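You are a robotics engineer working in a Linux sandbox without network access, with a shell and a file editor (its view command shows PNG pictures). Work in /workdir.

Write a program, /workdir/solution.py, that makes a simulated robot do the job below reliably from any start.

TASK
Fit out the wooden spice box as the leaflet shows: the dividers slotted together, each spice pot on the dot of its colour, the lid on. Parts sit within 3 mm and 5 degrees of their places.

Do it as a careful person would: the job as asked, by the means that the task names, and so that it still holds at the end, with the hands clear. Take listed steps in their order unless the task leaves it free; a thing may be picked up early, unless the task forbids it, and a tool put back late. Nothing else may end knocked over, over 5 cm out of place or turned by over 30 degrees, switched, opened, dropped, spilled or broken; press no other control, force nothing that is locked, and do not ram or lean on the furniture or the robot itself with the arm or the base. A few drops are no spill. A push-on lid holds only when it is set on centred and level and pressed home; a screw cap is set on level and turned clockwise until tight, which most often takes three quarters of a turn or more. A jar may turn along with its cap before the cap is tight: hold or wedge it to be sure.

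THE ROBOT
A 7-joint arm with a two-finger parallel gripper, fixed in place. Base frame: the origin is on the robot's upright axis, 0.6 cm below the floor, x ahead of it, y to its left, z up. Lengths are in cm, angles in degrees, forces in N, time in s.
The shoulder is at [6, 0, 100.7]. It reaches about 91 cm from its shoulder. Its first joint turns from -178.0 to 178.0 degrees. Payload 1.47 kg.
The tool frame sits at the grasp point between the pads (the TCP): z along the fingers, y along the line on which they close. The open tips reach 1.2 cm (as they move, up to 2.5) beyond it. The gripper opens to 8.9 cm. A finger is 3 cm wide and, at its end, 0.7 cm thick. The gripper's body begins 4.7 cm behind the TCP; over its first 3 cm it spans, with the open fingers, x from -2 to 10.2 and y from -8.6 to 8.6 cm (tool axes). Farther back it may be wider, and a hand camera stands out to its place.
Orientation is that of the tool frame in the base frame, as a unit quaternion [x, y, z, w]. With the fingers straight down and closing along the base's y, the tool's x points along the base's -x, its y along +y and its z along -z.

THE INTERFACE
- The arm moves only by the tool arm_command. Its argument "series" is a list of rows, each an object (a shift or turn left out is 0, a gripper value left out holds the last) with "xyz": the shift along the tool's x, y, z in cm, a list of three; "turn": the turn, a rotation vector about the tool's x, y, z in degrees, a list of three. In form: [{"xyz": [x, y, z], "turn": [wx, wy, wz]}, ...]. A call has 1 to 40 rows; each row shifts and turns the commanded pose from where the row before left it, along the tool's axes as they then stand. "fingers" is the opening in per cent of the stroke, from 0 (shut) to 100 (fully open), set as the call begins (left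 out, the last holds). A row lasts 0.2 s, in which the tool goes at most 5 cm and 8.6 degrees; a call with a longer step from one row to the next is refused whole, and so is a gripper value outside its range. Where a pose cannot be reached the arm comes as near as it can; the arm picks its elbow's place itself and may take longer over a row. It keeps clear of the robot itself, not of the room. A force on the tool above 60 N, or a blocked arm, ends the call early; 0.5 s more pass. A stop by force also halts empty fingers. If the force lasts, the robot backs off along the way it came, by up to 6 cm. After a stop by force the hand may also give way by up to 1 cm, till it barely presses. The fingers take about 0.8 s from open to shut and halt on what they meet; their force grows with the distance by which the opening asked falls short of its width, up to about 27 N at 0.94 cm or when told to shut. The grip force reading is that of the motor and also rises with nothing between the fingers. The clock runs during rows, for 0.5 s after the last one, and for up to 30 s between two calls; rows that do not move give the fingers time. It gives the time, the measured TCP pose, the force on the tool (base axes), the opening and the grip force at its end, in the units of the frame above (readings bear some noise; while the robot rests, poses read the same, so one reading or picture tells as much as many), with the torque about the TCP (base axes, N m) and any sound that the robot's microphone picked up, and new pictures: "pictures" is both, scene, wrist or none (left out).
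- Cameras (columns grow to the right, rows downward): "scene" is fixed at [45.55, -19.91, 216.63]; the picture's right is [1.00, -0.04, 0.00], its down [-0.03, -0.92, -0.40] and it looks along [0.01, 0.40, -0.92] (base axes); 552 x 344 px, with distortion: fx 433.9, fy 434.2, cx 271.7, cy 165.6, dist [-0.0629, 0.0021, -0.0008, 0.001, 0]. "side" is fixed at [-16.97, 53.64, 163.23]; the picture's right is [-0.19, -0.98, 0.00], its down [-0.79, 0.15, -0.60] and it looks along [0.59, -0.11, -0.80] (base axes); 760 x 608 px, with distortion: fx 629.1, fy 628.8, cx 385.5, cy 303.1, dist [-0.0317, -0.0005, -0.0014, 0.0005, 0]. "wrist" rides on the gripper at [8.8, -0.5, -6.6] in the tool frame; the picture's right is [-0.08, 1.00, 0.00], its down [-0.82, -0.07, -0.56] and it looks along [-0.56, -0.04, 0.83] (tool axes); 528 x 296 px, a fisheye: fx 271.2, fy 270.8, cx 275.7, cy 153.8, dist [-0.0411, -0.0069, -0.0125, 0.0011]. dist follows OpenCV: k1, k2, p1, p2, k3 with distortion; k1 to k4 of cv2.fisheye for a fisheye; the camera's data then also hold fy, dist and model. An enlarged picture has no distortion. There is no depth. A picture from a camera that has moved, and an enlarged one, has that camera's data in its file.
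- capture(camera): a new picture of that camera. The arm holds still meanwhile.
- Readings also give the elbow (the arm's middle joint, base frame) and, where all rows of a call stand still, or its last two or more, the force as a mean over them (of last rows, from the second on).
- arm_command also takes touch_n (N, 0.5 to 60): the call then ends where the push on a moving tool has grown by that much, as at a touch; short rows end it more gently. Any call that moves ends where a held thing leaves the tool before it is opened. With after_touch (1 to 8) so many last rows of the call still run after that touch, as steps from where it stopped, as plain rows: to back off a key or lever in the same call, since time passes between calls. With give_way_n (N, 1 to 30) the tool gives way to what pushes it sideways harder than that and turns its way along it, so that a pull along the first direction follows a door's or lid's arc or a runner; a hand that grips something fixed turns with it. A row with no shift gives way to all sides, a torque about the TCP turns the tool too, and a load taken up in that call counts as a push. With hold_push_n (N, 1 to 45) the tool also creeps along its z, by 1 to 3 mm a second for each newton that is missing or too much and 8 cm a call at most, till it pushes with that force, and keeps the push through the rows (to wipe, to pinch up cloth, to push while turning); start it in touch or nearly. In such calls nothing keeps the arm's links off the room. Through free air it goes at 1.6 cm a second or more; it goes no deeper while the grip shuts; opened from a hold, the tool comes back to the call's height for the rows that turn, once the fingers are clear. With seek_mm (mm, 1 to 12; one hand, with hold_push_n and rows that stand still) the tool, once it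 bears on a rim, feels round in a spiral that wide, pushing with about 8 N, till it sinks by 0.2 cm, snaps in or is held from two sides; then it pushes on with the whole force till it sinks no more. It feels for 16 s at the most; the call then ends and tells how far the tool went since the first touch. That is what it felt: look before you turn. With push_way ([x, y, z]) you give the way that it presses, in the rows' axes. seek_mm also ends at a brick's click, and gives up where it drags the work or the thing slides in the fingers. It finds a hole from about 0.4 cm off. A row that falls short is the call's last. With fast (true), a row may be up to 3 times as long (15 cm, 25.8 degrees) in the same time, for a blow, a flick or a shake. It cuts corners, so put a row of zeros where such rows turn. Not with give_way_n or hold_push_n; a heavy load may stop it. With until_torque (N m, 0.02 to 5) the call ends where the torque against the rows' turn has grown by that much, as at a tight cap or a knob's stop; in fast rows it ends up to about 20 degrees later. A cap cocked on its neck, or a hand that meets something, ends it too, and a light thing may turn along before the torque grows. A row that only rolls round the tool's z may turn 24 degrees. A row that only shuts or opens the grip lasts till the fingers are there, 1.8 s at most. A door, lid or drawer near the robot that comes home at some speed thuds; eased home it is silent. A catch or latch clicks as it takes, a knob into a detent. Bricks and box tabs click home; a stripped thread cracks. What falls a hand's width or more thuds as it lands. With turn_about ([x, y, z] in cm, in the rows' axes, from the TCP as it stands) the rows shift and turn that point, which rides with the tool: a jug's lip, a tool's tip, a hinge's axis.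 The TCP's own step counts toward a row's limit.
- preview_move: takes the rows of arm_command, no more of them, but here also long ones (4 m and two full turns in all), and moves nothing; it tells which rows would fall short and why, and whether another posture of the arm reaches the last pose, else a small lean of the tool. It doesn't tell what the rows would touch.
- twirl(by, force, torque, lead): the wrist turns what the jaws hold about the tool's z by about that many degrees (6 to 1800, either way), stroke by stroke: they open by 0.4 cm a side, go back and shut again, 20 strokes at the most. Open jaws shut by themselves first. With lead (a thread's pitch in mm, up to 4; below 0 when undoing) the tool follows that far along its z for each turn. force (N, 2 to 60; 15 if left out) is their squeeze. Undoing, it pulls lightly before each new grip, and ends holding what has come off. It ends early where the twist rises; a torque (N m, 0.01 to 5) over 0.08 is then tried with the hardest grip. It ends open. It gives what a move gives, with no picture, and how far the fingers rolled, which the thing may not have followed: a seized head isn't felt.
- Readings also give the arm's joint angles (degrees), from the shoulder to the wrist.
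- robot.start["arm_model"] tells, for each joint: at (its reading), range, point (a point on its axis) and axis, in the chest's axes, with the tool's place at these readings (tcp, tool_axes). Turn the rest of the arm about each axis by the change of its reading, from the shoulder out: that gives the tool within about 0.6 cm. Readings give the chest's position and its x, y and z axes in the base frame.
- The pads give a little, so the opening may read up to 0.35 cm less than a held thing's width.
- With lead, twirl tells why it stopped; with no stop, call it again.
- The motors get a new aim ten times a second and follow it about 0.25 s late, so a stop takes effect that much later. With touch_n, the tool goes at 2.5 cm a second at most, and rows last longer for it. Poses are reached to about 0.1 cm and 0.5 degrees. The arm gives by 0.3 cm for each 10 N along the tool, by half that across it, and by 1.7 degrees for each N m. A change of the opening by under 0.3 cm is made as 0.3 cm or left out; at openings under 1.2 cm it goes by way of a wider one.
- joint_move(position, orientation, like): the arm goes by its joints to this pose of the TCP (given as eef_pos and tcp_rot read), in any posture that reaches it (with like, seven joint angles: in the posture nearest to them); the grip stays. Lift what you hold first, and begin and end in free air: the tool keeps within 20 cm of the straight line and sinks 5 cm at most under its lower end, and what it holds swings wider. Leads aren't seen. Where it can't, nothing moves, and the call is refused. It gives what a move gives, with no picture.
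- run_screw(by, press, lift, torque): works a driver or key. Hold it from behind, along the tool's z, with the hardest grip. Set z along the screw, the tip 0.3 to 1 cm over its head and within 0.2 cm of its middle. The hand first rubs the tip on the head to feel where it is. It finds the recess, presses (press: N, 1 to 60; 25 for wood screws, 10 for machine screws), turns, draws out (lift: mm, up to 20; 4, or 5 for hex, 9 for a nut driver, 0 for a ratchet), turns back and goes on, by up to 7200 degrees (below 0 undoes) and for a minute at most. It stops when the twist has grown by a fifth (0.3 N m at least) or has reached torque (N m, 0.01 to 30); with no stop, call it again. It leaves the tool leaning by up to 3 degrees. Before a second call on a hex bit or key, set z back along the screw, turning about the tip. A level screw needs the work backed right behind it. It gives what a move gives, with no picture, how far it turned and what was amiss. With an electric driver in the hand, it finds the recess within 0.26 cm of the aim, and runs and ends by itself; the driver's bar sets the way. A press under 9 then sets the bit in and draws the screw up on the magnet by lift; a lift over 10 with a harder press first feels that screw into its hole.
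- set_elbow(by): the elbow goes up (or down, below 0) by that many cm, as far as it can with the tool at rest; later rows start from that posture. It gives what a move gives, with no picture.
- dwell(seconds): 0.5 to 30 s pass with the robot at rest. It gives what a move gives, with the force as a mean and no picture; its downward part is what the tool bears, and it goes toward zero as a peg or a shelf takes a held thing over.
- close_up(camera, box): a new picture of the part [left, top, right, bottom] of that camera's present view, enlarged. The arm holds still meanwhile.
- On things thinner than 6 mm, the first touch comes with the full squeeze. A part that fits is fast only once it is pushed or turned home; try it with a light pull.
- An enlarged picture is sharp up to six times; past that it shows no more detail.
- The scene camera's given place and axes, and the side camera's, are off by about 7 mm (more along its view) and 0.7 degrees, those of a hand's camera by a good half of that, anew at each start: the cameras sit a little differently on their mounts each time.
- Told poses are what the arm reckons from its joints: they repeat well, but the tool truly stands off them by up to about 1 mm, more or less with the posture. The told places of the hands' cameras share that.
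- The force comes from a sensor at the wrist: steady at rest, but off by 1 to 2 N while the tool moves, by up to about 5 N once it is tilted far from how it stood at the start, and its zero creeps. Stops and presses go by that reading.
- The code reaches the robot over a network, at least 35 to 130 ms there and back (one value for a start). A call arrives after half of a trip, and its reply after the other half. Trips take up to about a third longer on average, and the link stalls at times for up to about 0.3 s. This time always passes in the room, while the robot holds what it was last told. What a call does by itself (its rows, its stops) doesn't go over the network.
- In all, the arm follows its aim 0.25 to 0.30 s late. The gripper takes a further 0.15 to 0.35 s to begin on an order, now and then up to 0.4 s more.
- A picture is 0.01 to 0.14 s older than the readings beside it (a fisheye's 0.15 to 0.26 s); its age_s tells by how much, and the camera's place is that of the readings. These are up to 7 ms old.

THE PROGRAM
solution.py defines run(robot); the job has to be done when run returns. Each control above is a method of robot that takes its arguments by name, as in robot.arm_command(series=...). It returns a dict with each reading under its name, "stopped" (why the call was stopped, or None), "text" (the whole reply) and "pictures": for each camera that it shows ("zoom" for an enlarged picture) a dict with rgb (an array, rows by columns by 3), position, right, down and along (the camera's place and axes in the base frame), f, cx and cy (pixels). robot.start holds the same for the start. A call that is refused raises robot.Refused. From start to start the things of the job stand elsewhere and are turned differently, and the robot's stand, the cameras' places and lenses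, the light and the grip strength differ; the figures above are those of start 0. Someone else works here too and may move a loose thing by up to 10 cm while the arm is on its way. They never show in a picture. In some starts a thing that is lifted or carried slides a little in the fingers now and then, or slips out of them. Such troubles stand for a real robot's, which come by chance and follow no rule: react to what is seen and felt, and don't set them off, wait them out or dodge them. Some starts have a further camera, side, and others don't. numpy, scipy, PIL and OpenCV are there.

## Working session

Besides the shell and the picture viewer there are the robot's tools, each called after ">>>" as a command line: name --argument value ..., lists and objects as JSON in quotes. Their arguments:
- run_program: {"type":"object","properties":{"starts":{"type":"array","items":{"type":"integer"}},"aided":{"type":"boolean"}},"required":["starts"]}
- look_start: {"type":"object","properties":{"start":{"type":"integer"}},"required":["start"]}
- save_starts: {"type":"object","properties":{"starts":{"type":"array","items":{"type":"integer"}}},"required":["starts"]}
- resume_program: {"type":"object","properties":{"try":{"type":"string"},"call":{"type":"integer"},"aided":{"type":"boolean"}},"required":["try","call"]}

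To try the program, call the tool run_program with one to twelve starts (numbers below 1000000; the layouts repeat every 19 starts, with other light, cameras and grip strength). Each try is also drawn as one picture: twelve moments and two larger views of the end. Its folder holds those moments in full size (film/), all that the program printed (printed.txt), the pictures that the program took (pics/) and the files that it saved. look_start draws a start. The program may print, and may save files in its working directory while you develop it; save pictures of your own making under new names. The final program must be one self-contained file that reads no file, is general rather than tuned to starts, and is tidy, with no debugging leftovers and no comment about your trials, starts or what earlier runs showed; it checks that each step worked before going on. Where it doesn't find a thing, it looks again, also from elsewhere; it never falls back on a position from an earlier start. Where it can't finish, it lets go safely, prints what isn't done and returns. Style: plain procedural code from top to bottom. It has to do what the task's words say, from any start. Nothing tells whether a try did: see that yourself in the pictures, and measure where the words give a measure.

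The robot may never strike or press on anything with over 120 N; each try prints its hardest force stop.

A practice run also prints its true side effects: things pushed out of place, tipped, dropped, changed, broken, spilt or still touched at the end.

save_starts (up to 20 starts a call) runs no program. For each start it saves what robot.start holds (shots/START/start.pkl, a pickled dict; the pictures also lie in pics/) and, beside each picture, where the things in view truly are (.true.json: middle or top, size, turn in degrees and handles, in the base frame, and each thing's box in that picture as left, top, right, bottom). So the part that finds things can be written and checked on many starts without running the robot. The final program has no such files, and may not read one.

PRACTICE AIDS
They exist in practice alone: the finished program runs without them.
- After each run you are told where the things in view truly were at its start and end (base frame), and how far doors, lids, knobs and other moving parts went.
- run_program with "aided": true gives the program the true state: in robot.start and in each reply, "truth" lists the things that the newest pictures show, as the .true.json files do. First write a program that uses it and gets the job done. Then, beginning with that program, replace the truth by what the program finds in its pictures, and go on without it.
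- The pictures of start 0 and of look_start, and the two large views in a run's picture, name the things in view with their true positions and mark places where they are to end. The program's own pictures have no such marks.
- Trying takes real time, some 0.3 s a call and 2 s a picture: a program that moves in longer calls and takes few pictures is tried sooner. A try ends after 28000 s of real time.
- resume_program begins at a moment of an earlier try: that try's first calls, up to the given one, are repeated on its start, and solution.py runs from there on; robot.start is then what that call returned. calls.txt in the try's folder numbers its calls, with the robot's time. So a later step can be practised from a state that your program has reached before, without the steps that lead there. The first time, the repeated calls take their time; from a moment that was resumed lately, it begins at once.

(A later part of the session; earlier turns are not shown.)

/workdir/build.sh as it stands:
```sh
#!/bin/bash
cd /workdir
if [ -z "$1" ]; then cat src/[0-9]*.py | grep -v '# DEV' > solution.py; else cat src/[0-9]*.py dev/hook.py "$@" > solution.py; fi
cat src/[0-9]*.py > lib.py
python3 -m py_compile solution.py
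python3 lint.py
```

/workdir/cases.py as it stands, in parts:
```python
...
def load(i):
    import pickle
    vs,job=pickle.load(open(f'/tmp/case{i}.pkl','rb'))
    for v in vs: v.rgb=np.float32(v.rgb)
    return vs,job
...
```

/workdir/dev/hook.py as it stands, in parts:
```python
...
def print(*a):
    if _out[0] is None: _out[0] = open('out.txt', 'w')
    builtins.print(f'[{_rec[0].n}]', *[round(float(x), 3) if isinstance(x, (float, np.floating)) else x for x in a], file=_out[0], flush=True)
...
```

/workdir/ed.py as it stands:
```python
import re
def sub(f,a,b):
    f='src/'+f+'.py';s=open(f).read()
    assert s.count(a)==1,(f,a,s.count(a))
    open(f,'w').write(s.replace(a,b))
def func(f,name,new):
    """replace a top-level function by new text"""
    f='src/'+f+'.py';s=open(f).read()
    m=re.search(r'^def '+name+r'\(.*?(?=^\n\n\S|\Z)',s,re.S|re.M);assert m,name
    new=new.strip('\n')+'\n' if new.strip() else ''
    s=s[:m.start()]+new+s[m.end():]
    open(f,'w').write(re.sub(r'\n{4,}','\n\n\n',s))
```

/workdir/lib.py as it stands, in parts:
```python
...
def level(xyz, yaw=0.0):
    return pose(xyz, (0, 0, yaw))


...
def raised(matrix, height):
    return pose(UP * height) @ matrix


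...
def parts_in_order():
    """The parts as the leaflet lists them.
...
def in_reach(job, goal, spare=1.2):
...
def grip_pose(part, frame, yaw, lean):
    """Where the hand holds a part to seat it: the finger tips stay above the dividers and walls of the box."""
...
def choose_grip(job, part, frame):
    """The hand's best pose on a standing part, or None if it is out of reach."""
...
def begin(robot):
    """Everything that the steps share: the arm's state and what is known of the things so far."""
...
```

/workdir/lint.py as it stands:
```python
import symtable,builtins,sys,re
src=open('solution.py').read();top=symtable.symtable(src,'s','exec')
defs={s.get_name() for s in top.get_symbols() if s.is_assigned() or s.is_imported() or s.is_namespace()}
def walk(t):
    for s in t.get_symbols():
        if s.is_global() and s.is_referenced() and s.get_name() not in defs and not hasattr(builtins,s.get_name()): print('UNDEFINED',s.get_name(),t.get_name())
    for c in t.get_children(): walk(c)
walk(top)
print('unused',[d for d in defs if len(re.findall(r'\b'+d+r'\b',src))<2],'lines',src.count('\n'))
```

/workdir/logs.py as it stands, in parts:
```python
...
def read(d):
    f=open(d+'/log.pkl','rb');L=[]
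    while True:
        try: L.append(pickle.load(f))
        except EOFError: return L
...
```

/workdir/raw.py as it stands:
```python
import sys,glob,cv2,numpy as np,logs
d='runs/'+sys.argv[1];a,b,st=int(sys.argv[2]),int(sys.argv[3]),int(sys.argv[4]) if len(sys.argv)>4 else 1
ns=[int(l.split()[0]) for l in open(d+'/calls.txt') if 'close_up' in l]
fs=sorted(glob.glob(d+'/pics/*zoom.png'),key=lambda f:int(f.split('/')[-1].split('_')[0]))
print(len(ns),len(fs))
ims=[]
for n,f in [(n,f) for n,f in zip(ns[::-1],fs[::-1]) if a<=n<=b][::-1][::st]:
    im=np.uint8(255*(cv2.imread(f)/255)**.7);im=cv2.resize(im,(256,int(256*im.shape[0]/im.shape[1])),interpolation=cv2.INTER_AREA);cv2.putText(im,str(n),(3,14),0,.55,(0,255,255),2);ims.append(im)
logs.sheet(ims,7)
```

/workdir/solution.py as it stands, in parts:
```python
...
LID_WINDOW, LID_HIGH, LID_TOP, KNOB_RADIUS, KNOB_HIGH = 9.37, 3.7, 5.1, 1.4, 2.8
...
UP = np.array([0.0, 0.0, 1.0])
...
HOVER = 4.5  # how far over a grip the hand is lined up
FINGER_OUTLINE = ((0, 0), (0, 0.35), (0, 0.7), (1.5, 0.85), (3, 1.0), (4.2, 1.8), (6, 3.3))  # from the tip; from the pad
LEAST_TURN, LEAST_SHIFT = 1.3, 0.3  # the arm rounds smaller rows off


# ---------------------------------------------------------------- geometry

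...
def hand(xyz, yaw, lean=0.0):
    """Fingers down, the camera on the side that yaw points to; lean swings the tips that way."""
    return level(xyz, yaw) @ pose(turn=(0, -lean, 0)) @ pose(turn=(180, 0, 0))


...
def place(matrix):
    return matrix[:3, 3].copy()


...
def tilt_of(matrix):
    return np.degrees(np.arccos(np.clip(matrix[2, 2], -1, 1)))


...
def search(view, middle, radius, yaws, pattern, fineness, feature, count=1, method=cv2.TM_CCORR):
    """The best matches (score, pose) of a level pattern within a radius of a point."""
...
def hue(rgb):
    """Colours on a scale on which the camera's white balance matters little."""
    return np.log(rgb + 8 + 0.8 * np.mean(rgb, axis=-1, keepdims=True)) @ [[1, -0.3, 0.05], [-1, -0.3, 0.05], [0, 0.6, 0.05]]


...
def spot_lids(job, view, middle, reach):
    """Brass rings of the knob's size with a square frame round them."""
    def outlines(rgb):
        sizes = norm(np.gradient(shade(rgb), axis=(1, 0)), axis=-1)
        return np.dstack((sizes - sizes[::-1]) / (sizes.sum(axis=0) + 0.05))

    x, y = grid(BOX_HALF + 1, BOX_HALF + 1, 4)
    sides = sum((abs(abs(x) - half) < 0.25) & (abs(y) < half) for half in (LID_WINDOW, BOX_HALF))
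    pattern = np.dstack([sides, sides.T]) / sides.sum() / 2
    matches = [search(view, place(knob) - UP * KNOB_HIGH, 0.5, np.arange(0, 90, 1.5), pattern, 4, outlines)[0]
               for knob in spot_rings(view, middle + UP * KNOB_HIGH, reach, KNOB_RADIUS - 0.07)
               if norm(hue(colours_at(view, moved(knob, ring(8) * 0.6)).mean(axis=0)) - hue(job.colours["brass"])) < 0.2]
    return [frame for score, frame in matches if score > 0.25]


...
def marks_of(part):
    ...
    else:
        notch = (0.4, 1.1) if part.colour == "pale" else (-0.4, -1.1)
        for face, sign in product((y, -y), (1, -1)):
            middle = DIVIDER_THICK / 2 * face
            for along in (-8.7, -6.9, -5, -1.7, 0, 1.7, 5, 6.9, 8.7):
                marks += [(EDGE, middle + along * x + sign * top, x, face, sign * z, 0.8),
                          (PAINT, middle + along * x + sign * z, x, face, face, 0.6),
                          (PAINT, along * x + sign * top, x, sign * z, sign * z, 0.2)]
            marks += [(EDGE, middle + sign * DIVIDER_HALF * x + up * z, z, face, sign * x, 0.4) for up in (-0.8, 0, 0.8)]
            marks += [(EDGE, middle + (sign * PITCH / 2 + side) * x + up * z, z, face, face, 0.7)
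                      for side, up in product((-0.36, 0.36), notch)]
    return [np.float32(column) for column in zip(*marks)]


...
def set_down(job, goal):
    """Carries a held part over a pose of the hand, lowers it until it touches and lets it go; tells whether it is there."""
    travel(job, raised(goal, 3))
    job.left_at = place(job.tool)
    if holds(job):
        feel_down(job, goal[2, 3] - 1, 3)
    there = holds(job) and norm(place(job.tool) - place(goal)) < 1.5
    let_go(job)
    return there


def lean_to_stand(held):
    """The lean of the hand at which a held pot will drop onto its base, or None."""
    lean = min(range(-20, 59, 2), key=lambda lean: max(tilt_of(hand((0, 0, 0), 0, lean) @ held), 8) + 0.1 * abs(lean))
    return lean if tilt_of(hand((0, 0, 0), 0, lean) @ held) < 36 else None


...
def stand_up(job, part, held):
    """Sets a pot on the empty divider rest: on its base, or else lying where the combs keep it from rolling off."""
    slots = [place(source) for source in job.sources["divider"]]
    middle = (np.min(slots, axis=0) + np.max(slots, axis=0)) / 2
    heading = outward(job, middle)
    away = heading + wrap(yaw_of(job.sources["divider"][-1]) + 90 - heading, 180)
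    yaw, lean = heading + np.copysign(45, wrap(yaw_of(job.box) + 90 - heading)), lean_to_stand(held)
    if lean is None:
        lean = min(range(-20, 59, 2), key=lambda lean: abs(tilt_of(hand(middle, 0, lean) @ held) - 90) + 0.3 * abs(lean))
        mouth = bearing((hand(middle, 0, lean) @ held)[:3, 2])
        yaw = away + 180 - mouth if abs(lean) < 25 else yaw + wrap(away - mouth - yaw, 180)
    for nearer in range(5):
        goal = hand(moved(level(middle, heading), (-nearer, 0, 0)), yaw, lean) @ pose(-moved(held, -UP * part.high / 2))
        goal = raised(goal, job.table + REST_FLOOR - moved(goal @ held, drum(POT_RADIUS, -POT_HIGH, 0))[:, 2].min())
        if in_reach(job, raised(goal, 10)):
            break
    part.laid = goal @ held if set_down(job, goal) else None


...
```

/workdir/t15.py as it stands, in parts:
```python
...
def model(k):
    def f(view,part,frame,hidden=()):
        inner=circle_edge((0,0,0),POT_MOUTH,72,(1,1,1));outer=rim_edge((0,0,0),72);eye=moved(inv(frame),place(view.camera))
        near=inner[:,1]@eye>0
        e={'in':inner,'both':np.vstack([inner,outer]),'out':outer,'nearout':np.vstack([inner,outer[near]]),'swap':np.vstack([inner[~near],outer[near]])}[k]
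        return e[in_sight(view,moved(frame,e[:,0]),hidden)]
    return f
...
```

```bash
cd /workdir && cat > /tmp/e.py <<'E'
from ed import *
sub('10_base','FINGER_OUTLINE = ((0, 0), (0, 0.35), (0, 0.7), (1.5, 0.85), (3, 1.0), (4.2, 1.8), (6, 3.3))  # from the tip; from the pad\nLEAST_TURN, LEAST_SHIFT = 1.3, 0.3  # the arm rounds smaller rows off\n',
 'LEAST_TURN, LEAST_SHIFT = 1.3, 0.3  # the arm rounds smaller rows off\n# Points on a finger: how far back from its tip, and how far out from its pad.\nFINGER_OUTLINE = ((0, 0), (0, 0.35), (0, 0.7), (1.5, 0.85), (3, 1.0), (4.2, 1.8), (6, 3.3))\n')
sub('40_parts','    return np.log(rgb + 8 + 0.8 * np.mean(rgb, axis=-1, keepdims=True)) @ [[1, -0.3, 0.05], [-1, -0.3, 0.05], [0, 0.6, 0.05]]',
 '    softened = np.log(rgb + 8 + 0.8 * np.mean(rgb, axis=-1, keepdims=True))\n    return softened @ [[1, -0.3, 0.05], [-1, -0.3, 0.05], [0, 0.6, 0.05]]')
sub('40_parts','''    matches = [search(view, place(knob) - UP * KNOB_HIGH''','''    brass = hue(job.colours["brass"])
    matches = [search(view, place(knob) - UP * KNOB_HIGH''')
sub('40_parts','.mean(axis=0)) - hue(job.colours["brass"])) < 0.2]','.mean(axis=0)) - brass) < 0.2]')
sub('45_fallen','face, sign * x, 0.4) for up in (-0.8, 0, 0.8)]','face, sign * x, 0.4)\n                      for up in (-0.8, 0, 0.8)]')
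sub('60_recover','Carries a held part over a pose of the hand, lowers it until it touches and lets it go; tells whether it is there.','Lowers a held part to a pose of the hand until it touches, and lets it go; tells whether it got there.')
sub('60_recover','lean = min(range(-20, 59, 2), key=lambda lean: abs(tilt_of(hand(middle','lean = min(range(-20, 59, 2),\n                   key=lambda lean: abs(tilt_of(hand(middle')
import glob
for f in sorted(glob.glob('src/[0-9]*.py')):
    s=open(f).read().strip('\n')+'\n'
    open(f,'w').write(s if '10_' in f else '\n\n'+s)
E
PYTHONPATH=. python3 /tmp/e.py && ./build.sh && diff /tmp/solution_026.py solution.py; awk 'length>120' solution.py | wc -l
```

```text
unused ['run'] lines 1556
45d44
< FINGER_OUTLINE = ((0, 0), (0, 0.35), (0, 0.7), (1.5, 0.85), (3, 1.0), (4.2, 1.8), (6, 3.3))  # from the tip; from the pad
46a46,47
> # Points on a finger: how far back from its tip, and how far out from its pad.
> FINGER_OUTLINE = ((0, 0), (0, 0.35), (0, 0.7), (1.5, 0.85), (3, 1.0), (4.2, 1.8), (6, 3.3))
483a485
> 
738c740,741
<     return np.log(rgb + 8 + 0.8 * np.mean(rgb, axis=-1, keepdims=True)) @ [[1, -0.3, 0.05], [-1, -0.3, 0.05], [0, 0.6, 0.05]]
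---
>     softened = np.log(rgb + 8 + 0.8 * np.mean(rgb, axis=-1, keepdims=True))
>     return softened @ [[1, -0.3, 0.05], [-1, -0.3, 0.05], [0, 0.6, 0.05]]
788a792
>     brass = hue(job.colours["brass"])
791c795
<                if norm(hue(colours_at(view, moved(knob, ring(8) * 0.6)).mean(axis=0)) - hue(job.colours["brass"])) < 0.2]
---
>                if norm(hue(colours_at(view, moved(knob, ring(8) * 0.6)).mean(axis=0)) - brass) < 0.2]
853c857,858
<             marks += [(EDGE, middle + sign * DIVIDER_HALF * x + up * z, z, face, sign * x, 0.4) for up in (-0.8, 0, 0.8)]
---
>             marks += [(EDGE, middle + sign * DIVIDER_HALF * x + up * z, z, face, sign * x, 0.4)
>                       for up in (-0.8, 0, 0.8)]
1261c1266
<     """Carries a held part over a pose of the hand, lowers it until it touches and lets it go; tells whether it is there."""
---
>     """Lowers a held part to a pose of the hand until it touches, and lets it go; tells whether it got there."""
1302c1307,1308
<         lean = min(range(-20, 59, 2), key=lambda lean: abs(tilt_of(hand(middle, 0, lean) @ held) - 90) + 0.3 * abs(lean))
---
>         lean = min(range(-20, 59, 2),
>                    key=lambda lean: abs(tilt_of(hand(middle, 0, lean) @ held) - 90) + 0.3 * abs(lean))
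0
```

>>> run_program --starts '[4010,4011,4012,4013,4014,4015,4016,4017,4018,51234,77777,903411]'

```text
start 4010: the program ran to its end; ended at 661 s after 377 calls; force stops 0; side effects: none; picture: runs/027_start4010/film.png
truly, at the start (base frame, cm): wooden spice box middle [62.0, 21.6, 76.5], turned -37.0 degrees; pale divider middle [71.2, -7.3, 76.6], turned 127.0 degrees; dark divider middle [68.5, -9.3, 76.6], turned 127.0 degrees; pale divider middle [74.0, -5.3, 76.6], turned 127.0 degrees; dark divider middle [76.7, -3.2, 76.6], turned 127.0 degrees; yellow spice pot middle [39.4, 38.9, 77.2], turned -175.0 degrees; red spice pot middle [45.1, 33.5, 77.2], turned 61.0 degrees; green spice pot middle [46.8, 45.2, 77.2], turned 26.0 degrees; black spice pot middle [32.4, 37.4, 77.2], turned -8.0 degrees; white spice pot middle [39.8, 55.0, 77.2], turned -96.0 degrees; brown spice pot middle [33.4, 44.6, 77.2], turned 98.0 degrees; pink spice pot middle [37.2, 30.2, 77.2], turned 136.0 degrees; orange spice pot middle [50.7, 38.3, 77.2], turned -29.0 degrees; purple spice pot middle [26.1, 42.1, 77.2], turned -151.0 degrees; spice box lid middle [88.9, 9.3, 77.8], turned -40.0 degrees; tumbler middle [18.3, 62.4, 79.1], turned 113.0 degrees
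truly, at the end (base frame, cm): wooden spice box middle [62.0, 21.6, 76.5], turned -37.0 degrees; pale divider middle [64.0, 24.3, 76.8], turned 143.0 degrees; dark divider middle [64.6, 19.6, 76.8], turned -127.0 degrees; pale divider middle [60.0, 18.9, 76.8], turned 143.0 degrees; dark divider middle [59.4, 23.6, 76.8], turned -127.0 degrees; yellow spice pot middle [60.8, 30.9, 77.5], turned -136.0 degrees; red spice pot middle [66.1, 26.9, 77.5], turned 79.0 degrees; green spice pot middle [71.4, 22.9, 77.5], turned 86.0 degrees; black spice pot middle [56.7, 25.5, 77.5], turned -35.0 degrees; white spice pot middle [62.1, 21.6, 77.5], turned -36.0 degrees; brown spice pot middle [67.5, 17.6, 77.5], turned 137.0 degrees; pink spice pot middle [52.7, 20.2, 77.5], turned 161.0 degrees; orange spice pot middle [58.1, 16.2, 77.5], turned 28.0 degrees; purple spice pot middle [63.4, 12.2, 77.5], turned -118.0 degrees; spice box lid middle [62.1, 21.6, 80.0], turned -37.0 degrees; white parts tray middle [39.6, 41.3, 75.2], turned -46.0 degrees
The spice box is fitted out.

start 4011: the program ran to its end; ended at 676 s after 385 calls; force stops 0; side effects: none; picture: runs/027_start4011/film.png
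truly, at the start (base frame, cm): wooden spice box middle [56.6, 19.5, 77.0], turned -42.0 degrees; pale divider middle [69.4, -11.8, 77.1], turned 139.0 degrees; dark divider middle [67.2, -14.4, 77.1], turned 139.0 degrees; pale divider middle [71.6, -9.3, 77.1], turned 139.0 degrees; dark divider middle [73.9, -6.7, 77.1], turned 139.0 degrees; yellow spice pot middle [19.7, 32.6, 77.6], turned 48.0 degrees; red spice pot middle [34.9, 43.1, 77.6], turned 65.0 degrees; green spice pot middle [33.0, 24.5, 77.6], turned 148.0 degrees; black spice pot middle [27.0, 30.8, 77.6], turned -42.0 degrees; white spice pot middle [42.3, 37.6, 77.6], turned 106.0 degrees; brown spice pot middle [35.7, 30.7, 77.6], turned -3.0 degrees; pink spice pot middle [32.0, 35.5, 77.6], turned 156.0 degrees; orange spice pot middle [28.1, 44.2, 77.6], turned 90.0 degrees; purple spice pot middle [23.4, 37.6, 77.6], turned 62.0 degrees; spice box lid middle [86.0, 8.9, 78.2], turned -27.0 degrees; white parts tray middle [30.5, 35.7, 75.7], turned -33.0 degrees
truly, at the end (base frame, cm): wooden spice box middle [56.8, 19.5, 77.0], turned -42.0 degrees; pale divider middle [54.6, 17.0, 77.3], turned 138.0 degrees; dark divider middle [54.3, 21.8, 77.3], turned -132.0 degrees; pale divider middle [59.0, 22.0, 77.3], turned 138.0 degrees; dark divider middle [59.3, 17.3, 77.3], turned -132.0 degrees; yellow spice pot middle [56.3, 28.9, 78.0], turned 34.0 degrees; red spice pot middle [61.3, 24.5, 78.0], turned 111.0 degrees; green spice pot middle [66.2, 19.9, 78.0], turned 128.0 degrees; black spice pot middle [51.8, 24.0, 78.0], turned -34.0 degrees; white spice pot middle [56.9, 19.5, 78.0], turned 152.0 degrees; brown spice pot middle [61.8, 15.0, 78.0], turned 24.0 degrees; pink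 spice pot middle [47.4, 19.0, 78.0], turned -175.0 degrees; orange spice pot middle [52.4, 14.5, 78.0], turned 130.0 degrees; purple spice pot middle [57.3, 9.9, 78.0], turned 89.0 degrees; spice box lid middle [56.9, 19.5, 80.4], turned -42.0 degrees; leaflet middle [72.7, 50.2, 88.2], turned -48.0 degrees
The spice box is fitted out.

start 4012: the program ran to its end; ended at 668 s after 368 calls; force stops 0; side effects: none; picture: runs/027_start4012/film.png
truly, at the start (base frame, cm): wooden spice box middle [47.5, 26.4, 76.8], turned -47.0 degrees; pale divider middle [64.5, -0.6, 76.9], turned 135.0 degrees; dark divider middle [57.3, -7.9, 76.9], turned -45.0 degrees; pale divider middle [62.1, -3.0, 76.9], turned 135.0 degrees; dark divider middle [59.7, -5.4, 76.9], turned -45.0 degrees; yellow spice pot middle [26.2, 57.0, 77.4], turned -164.0 degrees; red spice pot middle [13.3, 44.0, 77.4], turned -6.0 degrees; green spice pot middle [18.1, 50.6, 77.4], turned 137.0 degrees; black spice pot middle [18.2, 39.9, 77.4], turned 21.0 degrees; white spice pot middle [30.5, 40.8, 77.4], turned 85.0 degrees; brown spice pot middle [25.1, 37.5, 77.4], turned -40.0 degrees; pink spice pot middle [23.4, 47.1, 77.4], turned -156.0 degrees; orange spice pot middle [29.2, 51.5, 77.4], turned 64.0 degrees; purple spice pot middle [34.3, 46.6, 77.4], turned 128.0 degrees; spice box lid middle [74.4, 14.8, 78.0], turned -51.0 degrees; divider rest middle [60.9, -4.2, 75.6], turned -45.0 degrees
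truly, at the end (base frame, cm): wooden spice box middle [47.6, 26.5, 76.8], turned -47.0 degrees; pale divider middle [45.3, 24.2, 77.1], turned 133.0 degrees; dark divider middle [45.4, 29.0, 77.1], turned 43.0 degrees; pale divider middle [50.1, 28.8, 77.1], turned 133.0 degrees; dark divider middle [50.0, 24.0, 77.1], turned 43.0 degrees; yellow spice pot middle [47.9, 35.9, 77.8], turned -116.0 degrees; red spice pot middle [52.6, 31.1, 77.8], turned 12.0 degrees; green spice pot middle [57.2, 26.2, 77.8], turned 168.0 degrees; black spice pot middle [43.2, 31.4, 77.8], turned 36.0 degrees; white spice pot middle [47.7, 26.5, 77.8], turned 64.0 degrees; brown spice pot middle [52.3, 21.5, 77.8], turned -14.0 degrees; pink spice pot middle [38.1, 26.8, 77.8], turned -148.0 degrees; orange spice pot middle [42.8, 21.9, 77.8], turned 117.0 degrees; purple spice pot middle [47.4, 17.0, 77.8], turned 178.0 degrees; spice box lid middle [47.7, 26.5, 80.2], turned -47.0 degrees; leaflet middle [66.0, 58.6, 88.0], turned -44.0 degrees
The spice box is fitted out.

start 4013: the program ran to its end; ended at 812 s after 428 calls; force stops 0; side effects: none; picture: runs/027_start4013/film.png
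truly, at the start (base frame, cm): wooden spice box middle [57.2, 19.9, 75.5], turned -46.0 degrees; pale divider middle [71.5, -8.1, 75.6], turned 143.0 degrees; dark divider middle [69.4, -10.8, 75.6], turned 143.0 degrees; pale divider middle [73.6, -5.4, 75.6], turned 143.0 degrees; dark divider middle [67.4, -13.5, 75.6], turned 143.0 degrees; yellow spice pot middle [22.2, 44.2, 76.1], turned -37.0 degrees; red spice pot middle [25.6, 30.0, 76.1], turned -96.0 degrees; green spice pot middle [17.5, 37.1, 76.1], turned 18.0 degrees; black spice pot middle [41.7, 39.2, 76.1], turned 26.0 degrees; white spice pot middle [31.3, 36.4, 76.1], turned -126.0 degrees; brown spice pot middle [36.7, 32.5, 76.1], turned -109.0 degrees; pink spice pot middle [35.5, 42.8, 76.1], turned -180.0 degrees; orange spice pot middle [31.8, 28.5, 76.1], turned -96.0 degrees; purple spice pot middle [30.9, 48.9, 76.1], turned 42.0 degrees; spice box lid middle [82.2, 9.3, 76.8], turned -40.0 degrees
truly, at the end (base frame, cm): wooden spice box middle [57.4, 20.0, 75.5], turned -47.0 degrees; pale divider middle [59.8, 22.3, 75.8], turned 134.0 degrees; dark divider middle [59.7, 17.6, 75.8], turned 43.0 degrees; pale divider middle [55.0, 17.7, 75.8], turned 133.0 degrees; dark divider middle [55.1, 22.5, 75.8], turned -137.0 degrees; yellow spice pot middle [57.7, 29.4, 76.5], turned -8.0 degrees; red spice pot middle [62.2, 24.7, 76.5], turned -83.0 degrees; green spice pot middle [66.9, 19.7, 76.5], turned 33.0 degrees; black spice pot middle [52.9, 24.8, 76.5], turned 76.0 degrees; white spice pot middle [57.4, 20.0, 76.5], turned -103.0 degrees; brown spice pot middle [62.0, 15.1, 76.5], turned -118.0 degrees; pink spice pot middle [48.0, 20.2, 76.5], turned -142.0 degrees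; orange spice pot middle [52.5, 15.4, 76.5], turned -85.0 degrees; purple spice pot middle [57.1, 10.5, 76.5], turned 88.0 degrees; spice box lid middle [57.4, 20.0, 79.0], turned -47.0 degrees; leaflet middle [75.5, 53.2, 86.8], turned -40.0 degrees
The spice box is fitted out.

start 4014: the program ran to its end; ended at 734 s after 404 calls; force stops 0; side effects: none; picture: runs/027_start4014/film.png
truly, at the start (base frame, cm): wooden spice box middle [54.5, 26.2, 76.2], turned -49.0 degrees; pale divider middle [57.4, -4.8, 76.3], turned 129.0 degrees; dark divider middle [60.1, -2.7, 76.3], turned 129.0 degrees; pale divider middle [65.3, 1.6, 76.3], turned -51.0 degrees; dark divider middle [62.7, -0.5, 76.3], turned -51.0 degrees; yellow spice pot middle [44.1, 45.5, 76.9], turned 13.0 degrees; red spice pot middle [30.7, 52.6, 76.9], turned -67.0 degrees; green spice pot middle [30.4, 35.8, 76.9], turned 8.0 degrees; black spice pot middle [25.0, 50.2, 76.9], turned -48.0 degrees; white spice pot middle [26.8, 43.0, 76.9], turned -36.0 degrees; brown spice pot middle [41.4, 51.7, 76.9], turned 159.0 degrees; pink spice pot middle [35.8, 48.7, 76.9], turned 119.0 degrees; orange spice pot middle [38.3, 39.7, 76.9], turned 143.0 degrees; purple spice pot middle [35.7, 57.5, 76.9], turned 83.0 degrees; spice box lid middle [81.7, 10.3, 77.5], turned -49.0 degrees; white parts tray middle [34.6, 48.0, 74.9], turned -54.0 degrees
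truly, at the end (base frame, cm): wooden spice box middle [54.5, 26.2, 76.2], turned -49.0 degrees; pale divider middle [52.1, 24.0, 76.5], turned 131.0 degrees; dark divider middle [52.4, 28.7, 76.5], turned -139.0 degrees; pale divider middle [57.1, 28.4, 76.5], turned -49.0 degrees; dark divider middle [56.8, 23.7, 76.5], turned 41.0 degrees; yellow spice pot middle [55.3, 35.7, 77.2], turned 69.0 degrees; red spice pot middle [59.6, 30.6, 77.2], turned -66.0 degrees; green spice pot middle [64.1, 25.6, 77.2], turned 10.0 degrees; black spice pot middle [50.2, 31.2, 77.2], turned -16.0 degrees; white spice pot middle [54.6, 26.1, 77.2], turned -15.0 degrees; brown spice pot middle [59.0, 21.1, 77.2], turned 160.0 degrees; pink spice pot middle [45.2, 26.8, 77.2], turned 166.0 degrees; orange spice pot middle [49.6, 21.8, 77.2], turned 178.0 degrees; purple spice pot middle [53.9, 16.7, 77.2], turned 136.0 degrees; spice box lid middle [54.6, 26.2, 79.7], turned -49.0 degrees; white parts tray middle [34.6, 48.0, 74.9], turned -54.0 degrees
The spice box is fitted out.

start 4015: the program ran to its end; ended at 711 s after 393 calls; force stops 0; side effects: none; picture: runs/027_start4015/film.png
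truly, at the start (base frame, cm): wooden spice box middle [55.3, 21.9, 76.9], turned -49.0 degrees; pale divider middle [60.5, -12.4, 77.0], turned 129.0 degrees; dark divider middle [65.8, -8.1, 77.0], turned 129.0 degrees; pale divider middle [68.4, -6.0, 77.0], turned 129.0 degrees; dark divider middle [63.1, -10.2, 77.0], turned 129.0 degrees; yellow spice pot middle [37.5, 45.3, 77.5], turned 153.0 degrees; red spice pot middle [20.5, 43.2, 77.5], turned -12.0 degrees; green spice pot middle [38.1, 36.1, 77.5], turned -108.0 degrees; black spice pot middle [29.4, 29.5, 77.5], turned 130.0 degrees; white spice pot middle [44.4, 40.4, 77.5], turned -63.0 degrees; brown spice pot middle [25.7, 36.1, 77.5], turned -42.0 degrees; pink spice pot middle [34.7, 52.0, 77.5], turned 39.0 degrees; orange spice pot middle [31.9, 40.3, 77.5], turned 26.0 degrees; purple spice pot middle [27.3, 48.1, 77.5], turned 130.0 degrees; spice box lid middle [83.5, 4.6, 78.1], turned -37.0 degrees; white parts tray middle [32.9, 40.5, 75.5], turned -51.0 degrees
truly, at the end (base frame, cm): wooden spice box middle [55.3, 21.9, 76.9], turned -49.0 degrees; pale divider middle [52.8, 19.7, 77.2], turned 131.0 degrees; dark divider middle [57.5, 19.3, 77.2], turned -139.0 degrees; pale divider middle [57.9, 24.0, 77.2], turned 130.0 degrees; dark divider middle [53.2, 24.4, 77.2], turned -140.0 degrees; yellow spice pot middle [56.1, 31.4, 77.9], turned -167.0 degrees; red spice pot middle [60.5, 26.1, 77.9], turned 12.0 degrees; green spice pot middle [64.9, 21.0, 77.9], turned -91.0 degrees; black spice pot middle [51.0, 27.0, 77.9], turned 134.0 degrees; white spice pot middle [55.4, 21.9, 77.9], turned -14.0 degrees; brown spice pot middle [59.7, 16.8, 77.9], turned -27.0 degrees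; pink spice pot middle [45.9, 22.5, 77.9], turned 77.0 degrees; orange spice pot middle [50.2, 17.4, 77.9], turned 54.0 degrees; purple spice pot middle [54.7, 12.4, 77.9], turned 169.0 degrees; spice box lid middle [55.4, 21.9, 80.3], turned -49.0 degrees; leaflet middle [76.6, 49.1, 88.1], turned -50.0 degrees
The spice box is fitted out.

start 4016: the program ran to its end; ended at 907 s after 454 calls; force stops 0; side effects: none; picture: runs/027_start4016/film.png
truly, at the start (base frame, cm): wooden spice box middle [64.7, 24.5, 76.6], turned -51.0 degrees; pale divider middle [68.0, -6.0, 76.7], turned 121.0 degrees; dark divider middle [73.9, -2.6, 76.7], turned -59.0 degrees; pale divider middle [71.0, -4.3, 76.7], turned -59.0 degrees; dark divider middle [76.8, -0.8, 76.7], turned 121.0 degrees; yellow spice pot middle [32.5, 45.3, 77.3], turned -76.0 degrees; red spice pot middle [45.4, 56.7, 77.3], turned 145.0 degrees; green spice pot middle [39.1, 41.4, 77.3], turned 30.0 degrees; black spice pot middle [38.6, 54.8, 77.3], turned -164.0 degrees; white spice pot middle [45.4, 46.4, 77.3], turned 90.0 degrees; brown spice pot middle [55.2, 44.6, 77.3], turned 176.0 degrees; pink spice pot middle [50.5, 52.9, 77.3], turned 19.0 degrees; orange spice pot middle [48.3, 39.1, 77.3], turned -118.0 degrees; purple spice pot middle [43.6, 34.1, 77.3], turned -98.0 degrees; spice box lid middle [92.5, 9.1, 77.9], turned -69.0 degrees; white parts tray middle [44.3, 46.8, 75.3], turned -50.0 degrees
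truly, at the end (base frame, cm): wooden spice box middle [64.7, 24.5, 76.6], turned -50.0 degrees; pale divider middle [62.2, 22.4, 76.9], turned 129.0 degrees; dark divider middle [62.6, 27.1, 76.9], turned 40.0 degrees; pale divider middle [67.4, 26.6, 76.9], turned -51.0 degrees; dark divider middle [66.9, 21.9, 76.9], turned -140.0 degrees; yellow spice pot middle [65.6, 34.0, 77.7], turned -51.0 degrees; red spice pot middle [69.9, 28.8, 77.7], turned 164.0 degrees; green spice pot middle [74.3, 23.7, 77.7], turned 54.0 degrees; black spice pot middle [60.5, 29.7, 77.7], turned -119.0 degrees; white spice pot middle [64.7, 24.5, 77.7], turned 125.0 degrees; brown spice pot middle [69.0, 19.4, 77.7], turned -131.0 degrees; pink spice pot middle [55.2, 25.4, 77.7], turned 73.0 degrees; orange spice pot middle [59.6, 20.2, 77.7], turned -127.0 degrees; purple spice pot middle [63.9, 15.1, 77.7], turned -85.0 degrees; spice box lid middle [97.3, 0.6, 77.9], turned -69.0 degrees; leaflet middle [84.0, 54.5, 87.9], turned -54.0 degrees
Not in place: lid

start 4017: the program ran to its end; ended at 656 s after 379 calls; force stops 0; side effects: none; picture: runs/027_start4017/film.png
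truly, at the start (base frame, cm): wooden spice box middle [63.5, 24.6, 75.6], turned -48.0 degrees; pale divider middle [71.8, -11.2, 75.7], turned 128.0 degrees; dark divider middle [74.5, -9.1, 75.7], turned 128.0 degrees; pale divider middle [77.1, -7.0, 75.7], turned 128.0 degrees; dark divider middle [79.8, -4.9, 75.7], turned 128.0 degrees; yellow spice pot middle [54.5, 45.5, 76.2], turned 51.0 degrees; red spice pot middle [42.5, 57.6, 76.2], turned 155.0 degrees; green spice pot middle [41.4, 31.8, 76.2], turned 174.0 degrees; black spice pot middle [42.4, 43.6, 76.2], turned 83.0 degrees; white spice pot middle [48.9, 51.7, 76.2], turned -17.0 degrees; brown spice pot middle [31.8, 42.8, 76.2], turned 40.0 degrees; pink spice pot middle [37.7, 48.0, 76.2], turned 143.0 degrees; orange spice pot middle [46.8, 38.4, 76.2], turned 71.0 degrees; purple spice pot middle [38.0, 37.3, 76.2], turned -30.0 degrees; spice box lid middle [89.4, 9.6, 76.8], turned -48.0 degrees; white parts tray middle [43.0, 44.5, 74.3], turned -48.0 degrees
truly, at the end (base frame, cm): wooden spice box middle [63.6, 24.7, 75.6], turned -48.0 degrees; pale divider middle [61.1, 22.5, 75.9], turned 132.0 degrees; dark divider middle [61.4, 27.2, 75.9], turned -138.0 degrees; pale divider middle [66.1, 26.9, 75.9], turned 132.0 degrees; dark divider middle [65.9, 22.2, 75.9], turned -138.0 degrees; yellow spice pot middle [64.1, 34.2, 76.6], turned 115.0 degrees; red spice pot middle [68.6, 29.2, 76.6], turned -156.0 degrees; green spice pot middle [73.0, 24.2, 76.6], turned -161.0 degrees; black spice pot middle [59.1, 29.7, 76.6], turned 120.0 degrees; white spice pot middle [63.7, 24.7, 76.6], turned 40.0 degrees; brown spice pot middle [68.1, 19.8, 76.6], turned 68.0 degrees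; pink spice pot middle [54.1, 25.1, 76.6], turned -177.0 degrees; orange spice pot middle [58.6, 20.3, 76.6], turned 105.0 degrees; purple spice pot middle [63.2, 15.3, 76.6], turned -12.0 degrees; spice box lid middle [63.6, 24.8, 79.0], turned -48.0 degrees; white parts tray middle [43.0, 44.5, 74.3], turned -48.0 degrees
The spice box is fitted out.

start 4018: the program ran to its end; ended at 1042 s after 522 calls; force stops 0; side effects: none; picture: runs/027_start4018/film.png
truly, at the start (base frame, cm): wooden spice box middle [47.5, -31.9, 76.8], turned -94.0 degrees; pale divider middle [32.7, -58.5, 76.9], turned 81.0 degrees; dark divider middle [29.3, -58.0, 76.9], turned 81.0 degrees; pale divider middle [39.4, -59.6, 76.9], turned -99.0 degrees; dark divider middle [36.1, -59.0, 76.9], turned -99.0 degrees; yellow spice pot middle [39.6, 8.5, 77.4], turned -86.0 degrees; red spice pot middle [36.4, 3.4, 77.4], turned -92.0 degrees; green spice pot middle [44.9, 2.0, 77.4], turned -97.0 degrees; black spice pot middle [36.9, -3.0, 77.4], turned -34.0 degrees; white spice pot middle [48.6, 7.7, 77.4], turned -58.0 degrees; brown spice pot middle [51.2, -8.0, 77.4], turned 78.0 degrees; pink spice pot middle [45.0, -5.1, 77.4], turned -133.0 degrees; orange spice pot middle [51.5, 1.5, 77.4], turned -133.0 degrees; purple spice pot middle [56.2, 7.7, 77.4], turned 26.0 degrees; spice box lid middle [56.0, -59.1, 78.0], turned -92.0 degrees; white parts tray middle [45.9, 1.1, 75.4], turned -99.0 degrees
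truly, at the end (base frame, cm): wooden spice box middle [47.5, -32.0, 76.8], turned -94.0 degrees; pale divider middle [44.2, -31.8, 77.1], turned 86.0 degrees; dark divider middle [47.8, -28.7, 77.1], turned 176.0 degrees; pale divider middle [50.9, -32.3, 77.1], turned 86.0 degrees; dark divider middle [47.3, -35.4, 77.1], turned -4.0 degrees; yellow spice pot middle [54.6, -25.8, 77.8], turned -39.0 degrees; red spice pot middle [54.1, -32.6, 77.8], turned -67.0 degrees; green spice pot middle [53.7, -39.2, 77.8], turned -149.0 degrees; black spice pot middle [48.1, -25.4, 77.8], turned -18.0 degrees; white spice pot middle [47.5, -32.0, 77.8], turned -32.0 degrees; brown spice pot middle [47.0, -38.7, 77.8], turned 97.0 degrees; pink spice pot middle [41.4, -24.8, 77.8], turned -105.0 degrees; orange spice pot middle [40.9, -31.5, 77.8], turned -83.0 degrees; purple spice pot middle [40.3, -38.2, 77.8], turned -7.0 degrees; spice box lid middle [47.6, -32.0, 80.2], turned -94.0 degrees; leaflet middle [85.6, -22.2, 88.0], turned -105.0 degrees
The spice box is fitted out.

start 51234: the program ran to its end; ended at 915 s after 455 calls; force stops 0; side effects: none; picture: runs/027_start51234/film.png
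truly, at the start (base frame, cm): wooden spice box middle [60.9, 29.0, 75.8], turned -48.0 degrees; pale divider middle [72.5, 4.1, 75.9], turned 122.0 degrees; dark divider middle [66.7, 0.4, 75.9], turned 122.0 degrees; pale divider middle [69.6, 2.3, 75.9], turned 122.0 degrees; dark divider middle [63.9, -1.4, 75.9], turned 122.0 degrees; yellow spice pot middle [51.2, 52.2, 76.4], turned -101.0 degrees; red spice pot middle [28.9, 52.8, 76.4], turned 132.0 degrees; green spice pot middle [33.7, 45.4, 76.4], turned -152.0 degrees; black spice pot middle [36.3, 57.1, 76.4], turned -103.0 degrees; white spice pot middle [41.0, 63.8, 76.4], turned 131.0 degrees; brown spice pot middle [45.6, 47.5, 76.4], turned 160.0 degrees; pink spice pot middle [40.8, 41.8, 76.4], turned -97.0 degrees; orange spice pot middle [40.0, 50.4, 76.4], turned 95.0 degrees; purple spice pot middle [45.5, 57.5, 76.4], turned 155.0 degrees; spice box lid middle [85.7, 12.2, 77.1], turned -54.0 degrees; divider rest middle [68.2, 1.3, 74.6], turned -58.0 degrees
truly, at the end (base frame, cm): wooden spice box middle [61.3, 29.3, 75.8], turned -47.0 degrees; pale divider middle [63.7, 31.6, 76.1], turned 133.0 degrees; dark divider middle [63.6, 26.9, 76.1], turned -137.0 degrees; pale divider middle [58.8, 27.0, 76.1], turned 133.0 degrees; dark divider middle [59.0, 31.8, 76.1], turned -137.0 degrees; yellow spice pot middle [61.6, 38.8, 76.8], turned -93.0 degrees; red spice pot middle [66.2, 33.9, 76.8], turned 164.0 degrees; green spice pot middle [70.7, 28.9, 76.8], turned -123.0 degrees; black spice pot middle [56.8, 34.3, 76.8], turned -58.0 degrees; white spice pot middle [61.4, 29.4, 76.8], turned 98.0 degrees; brown spice pot middle [65.8, 24.4, 76.8], turned 158.0 degrees; pink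 spice pot middle [51.8, 29.7, 76.8], turned -70.0 degrees; orange spice pot middle [56.4, 24.7, 76.8], turned 137.0 degrees; purple spice pot middle [60.8, 19.8, 76.8], turned -152.0 degrees; spice box lid middle [61.2, 29.3, 79.3], turned -47.0 degrees; leaflet middle [84.1, 58.2, 87.1], turned -52.0 degrees
The spice box is fitted out.

start 77777: the program ran to its end; ended at 692 s after 376 calls; force stops 0; side effects: none; picture: runs/027_start77777/film.png
truly, at the start (base frame, cm): wooden spice box middle [60.9, 28.9, 75.8], turned -48.0 degrees; pale divider middle [72.5, 4.0, 75.9], turned 122.0 degrees; dark divider middle [66.7, 0.4, 75.9], turned 122.0 degrees; pale divider middle [69.6, 2.2, 75.9], turned 122.0 degrees; dark divider middle [63.9, -1.4, 75.9], turned 122.0 degrees; yellow spice pot middle [51.3, 52.2, 76.4], turned -101.0 degrees; red spice pot middle [29.0, 52.8, 76.4], turned 132.0 degrees; green spice pot middle [33.8, 45.4, 76.4], turned -152.0 degrees; black spice pot middle [36.4, 57.1, 76.4], turned -103.0 degrees; white spice pot middle [41.0, 63.8, 76.4], turned 131.0 degrees; brown spice pot middle [45.6, 47.5, 76.4], turned 160.0 degrees; pink spice pot middle [40.8, 41.8, 76.4], turned -97.0 degrees; orange spice pot middle [40.0, 50.4, 76.4], turned 95.0 degrees; purple spice pot middle [45.5, 57.5, 76.4], turned 155.0 degrees; spice box lid middle [85.7, 12.1, 77.1], turned -54.0 degrees
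truly, at the end (base frame, cm): wooden spice box middle [61.0, 29.0, 75.8], turned -48.0 degrees; pale divider middle [63.4, 31.2, 76.1], turned 132.0 degrees; dark divider middle [63.2, 26.5, 76.1], turned -138.0 degrees; pale divider middle [58.5, 26.7, 76.1], turned 132.0 degrees; dark divider middle [58.8, 31.4, 76.1], turned -138.0 degrees; yellow spice pot middle [61.5, 38.4, 76.8], turned -103.0 degrees; red spice pot middle [65.9, 33.5, 76.8], turned 164.0 degrees; green spice pot middle [70.4, 28.6, 76.8], turned -124.0 degrees; black spice pot middle [56.5, 33.9, 76.8], turned -58.0 degrees; white spice pot middle [61.1, 28.9, 76.8], turned 98.0 degrees; brown spice pot middle [65.6, 24.1, 76.8], turned 157.0 degrees; pink spice pot middle [51.5, 29.5, 76.8], turned -70.0 degrees; orange spice pot middle [56.0, 24.3, 76.8], turned 136.0 degrees; purple spice pot middle [60.5, 19.4, 76.8], turned -153.0 degrees; spice box lid middle [61.0, 29.0, 79.3], turned -48.0 degrees; leaflet middle [84.1, 58.2, 87.1], turned -52.0 degrees
The spice box is fitted out.

start 903411: the program ran to its end; ended at 699 s after 388 calls; force stops 0; side effects: none; picture: runs/027_start903411/film.png
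truly, at the start (base frame, cm): wooden spice box middle [55.2, 31.2, 76.1], turned -45.0 degrees; pale divider middle [65.4, 1.7, 76.2], turned -46.0 degrees; dark divider middle [70.3, 6.5, 76.2], turned -46.0 degrees; pale divider middle [67.9, 4.1, 76.2], turned 134.0 degrees; dark divider middle [63.0, -0.6, 76.2], turned 134.0 degrees; yellow spice pot middle [26.0, 44.2, 76.7], turned 139.0 degrees; red spice pot middle [31.5, 49.9, 76.7], turned 160.0 degrees; green spice pot middle [29.3, 56.5, 76.7], turned -122.0 degrees; black spice pot middle [36.3, 55.9, 76.7], turned 92.0 degrees; white spice pot middle [43.2, 50.6, 76.7], turned 8.0 degrees; brown spice pot middle [36.5, 44.9, 76.7], turned 11.0 degrees; pink spice pot middle [34.4, 63.3, 76.7], turned -97.0 degrees; orange spice pot middle [31.9, 40.8, 76.7], turned -171.0 degrees; purple spice pot middle [20.3, 49.7, 76.7], turned 46.0 degrees; spice box lid middle [83.9, 17.0, 77.4], turned -46.0 degrees; divider rest middle [66.7, 2.9, 74.9], turned -46.0 degrees
truly, at the end (base frame, cm): wooden spice box middle [55.2, 31.3, 76.1], turned -45.0 degrees; pale divider middle [52.9, 28.9, 76.4], turned -45.0 degrees; dark divider middle [57.7, 28.9, 76.4], turned 45.0 degrees; pale divider middle [57.6, 33.6, 76.4], turned 135.0 degrees; dark divider middle [52.9, 33.6, 76.4], turned -135.0 degrees; yellow spice pot middle [55.2, 40.7, 77.1], turned 163.0 degrees; red spice pot middle [60.0, 36.0, 77.1], turned -163.0 degrees; green spice pot middle [64.8, 31.3, 77.1], turned -79.0 degrees; black spice pot middle [50.6, 36.0, 77.1], turned 129.0 degrees; white spice pot middle [55.3, 31.3, 77.1], turned 64.0 degrees; brown spice pot middle [60.1, 26.5, 77.1], turned 6.0 degrees; pink spice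 pot middle [45.8, 31.2, 77.1], turned -42.0 degrees; orange spice pot middle [50.6, 26.6, 77.1], turned -148.0 degrees; purple spice pot middle [55.4, 21.8, 77.1], turned 73.0 degrees; spice box lid middle [55.3, 31.3, 79.6], turned -45.0 degrees; white parts tray middle [32.8, 50.5, 74.8], turned -49.0 degrees
The spice box is fitted out.
```

```bash
cd /workdir && cat > seq.py <<'E'
import sys
for s in sys.argv[1:]:
    L=[l.split() for l in open(f'/workdir/runs/{s}/calls.txt')]
    out='';n=0
    for l in L:
        if l[3]=='close_up': out+=(f' {n}[{l[0]}]' if n>3 else '.');n=0
        else: n+=1
    print(s,out)
E
python3 seq.py 027_start4016 027_start4013 027_start4014 027_start4018 027_start51234; python3 raw.py 027_start4016 355 454
cat > /tmp/r.py <<'E'
import pickle,glob
from lib import *
st=pickle.load(open(sorted(glob.glob('shots/*/start.pkl'))[0],'rb'))
job=begin(SimpleNamespace(start=st))
P=np.array(job.model['point']);print(norm(P[3]-P[1])+norm(P[5]-P[3]),np.array(job.model["tool_axes"]) @ (P[5] - job.model["tcp"]),job.shoulder)
lid=parts_in_order()[-1]
job.box=level((64.7,24.5,76.6-1.2),-50);job.table=job.box[2,3]-.8
for x in (92,93,94,95,96,97,97.3,98,99,100,101):
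    fr=level((x,.6,job.table+3.7),-69)
    print(x,[next((l for l in range(21,90) if all(in_reach(job,raised(grip_pose(lid,fr,0,l),u),sp) for u in (0,7))),None) for sp in (1.2,.4,0)], choose_grip(job,lid,fr) is not None)
E
PYTHONPATH=.:$PYTHONPATH python3 /tmp/r.py
```

```text
027_start4016 ........... 6[35].. 10[50]... 6[65]. 10[78]... 6[93]... 10[110]... 6[125].. 10[140].... 6[157] 5[163]... 6[178]. 5[186]... 6[201] 5[207]... 6[223]. 5[231]... 6[246] 5[252]... 6[267] 5[273].... 6[292] 5[298]... 6[313] 5[319]... 6[334]. 5[342]....................................... 4[439]....
027_start4013 ........... 6[35].. 10[50]... 6[65].. 10[80]... 6[95].... 10[114]... 8[131]......... 25[177].. 10[192].... 6[210]. 5[218]... 6[234]. 5[242]... 6[257]. 5[265]... 6[280] 5[286]... 6[302] 5[308]... 6[323].. 5[333]... 6[348]. 5[356]... 6[372]. 5[380]... 6[395]. 5[403]... 6[418]. 5[426].
027_start4014 ........... 6[36]. 10[49]... 6[64]. 10[77]... 6[92].. 10[107]... 6[122]. 10[135].... 6[152]. 5[160]... 6[176] 5[182]...... 6[206] 5[212]... 6[227] 5[233]... 6[249] 5[255]... 6[270]. 5[278]... 6[294]. 5[302]... 6[317] 5[323]... 6[338] 5[344]... 9[362]... 8[379]... 6[394]. 5[402].
027_start4018 ........... 8[37]......... 10[68]....... 10[94]....... 24[134]. 10[147]... 6[162]. 10[175]... 6[191].... 10[210]... 6[225].. 10[240].... 6[258]. 5[266]... 6[281]. 5[289]... 6[304]. 5[312]... 6[327]. 5[335]............ 6[374].. 5[384]... 6[399]. 5[407]... 6[423]. 5[431]... 6[446]. 5[454]... 6[470] 4[475]... 6[490] 5[496]... 6[512] 7[520].
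027_start51234 ........... 6[35]. 10[48]... 6[63].. 10[78]... 6[93].. 12[110]... 6[125].. 10[140].... 6[157]. 5[165]... 6[180]. 5[188]... 6[204]. 5[212]... 6[227]. 5[235].... 6[252]. 5[260]... 6[276] 5[282]... 6[297]. 5[305]... 6[320] 5[326]... 6[341].. 5[351]................................... 9[441].. 7[453].
130 130
64.88151093540625 [  5.85645   -4.844981 -24.673802] [ 6.010e+00 -1.200e-03  1.007e+02]
92 [41, 37, 36] True
93 [45, 41, 40] True
94 [53, 47, 44] True
95 [None, 55, 51] True
96 [None, None, None] False
97 [None, None, None] False
97.3 [None, None, None] False
98 [None, None, None] False
99 [None, None, None] False
100 [None, None, None] False
101 [None, None, None] False
```

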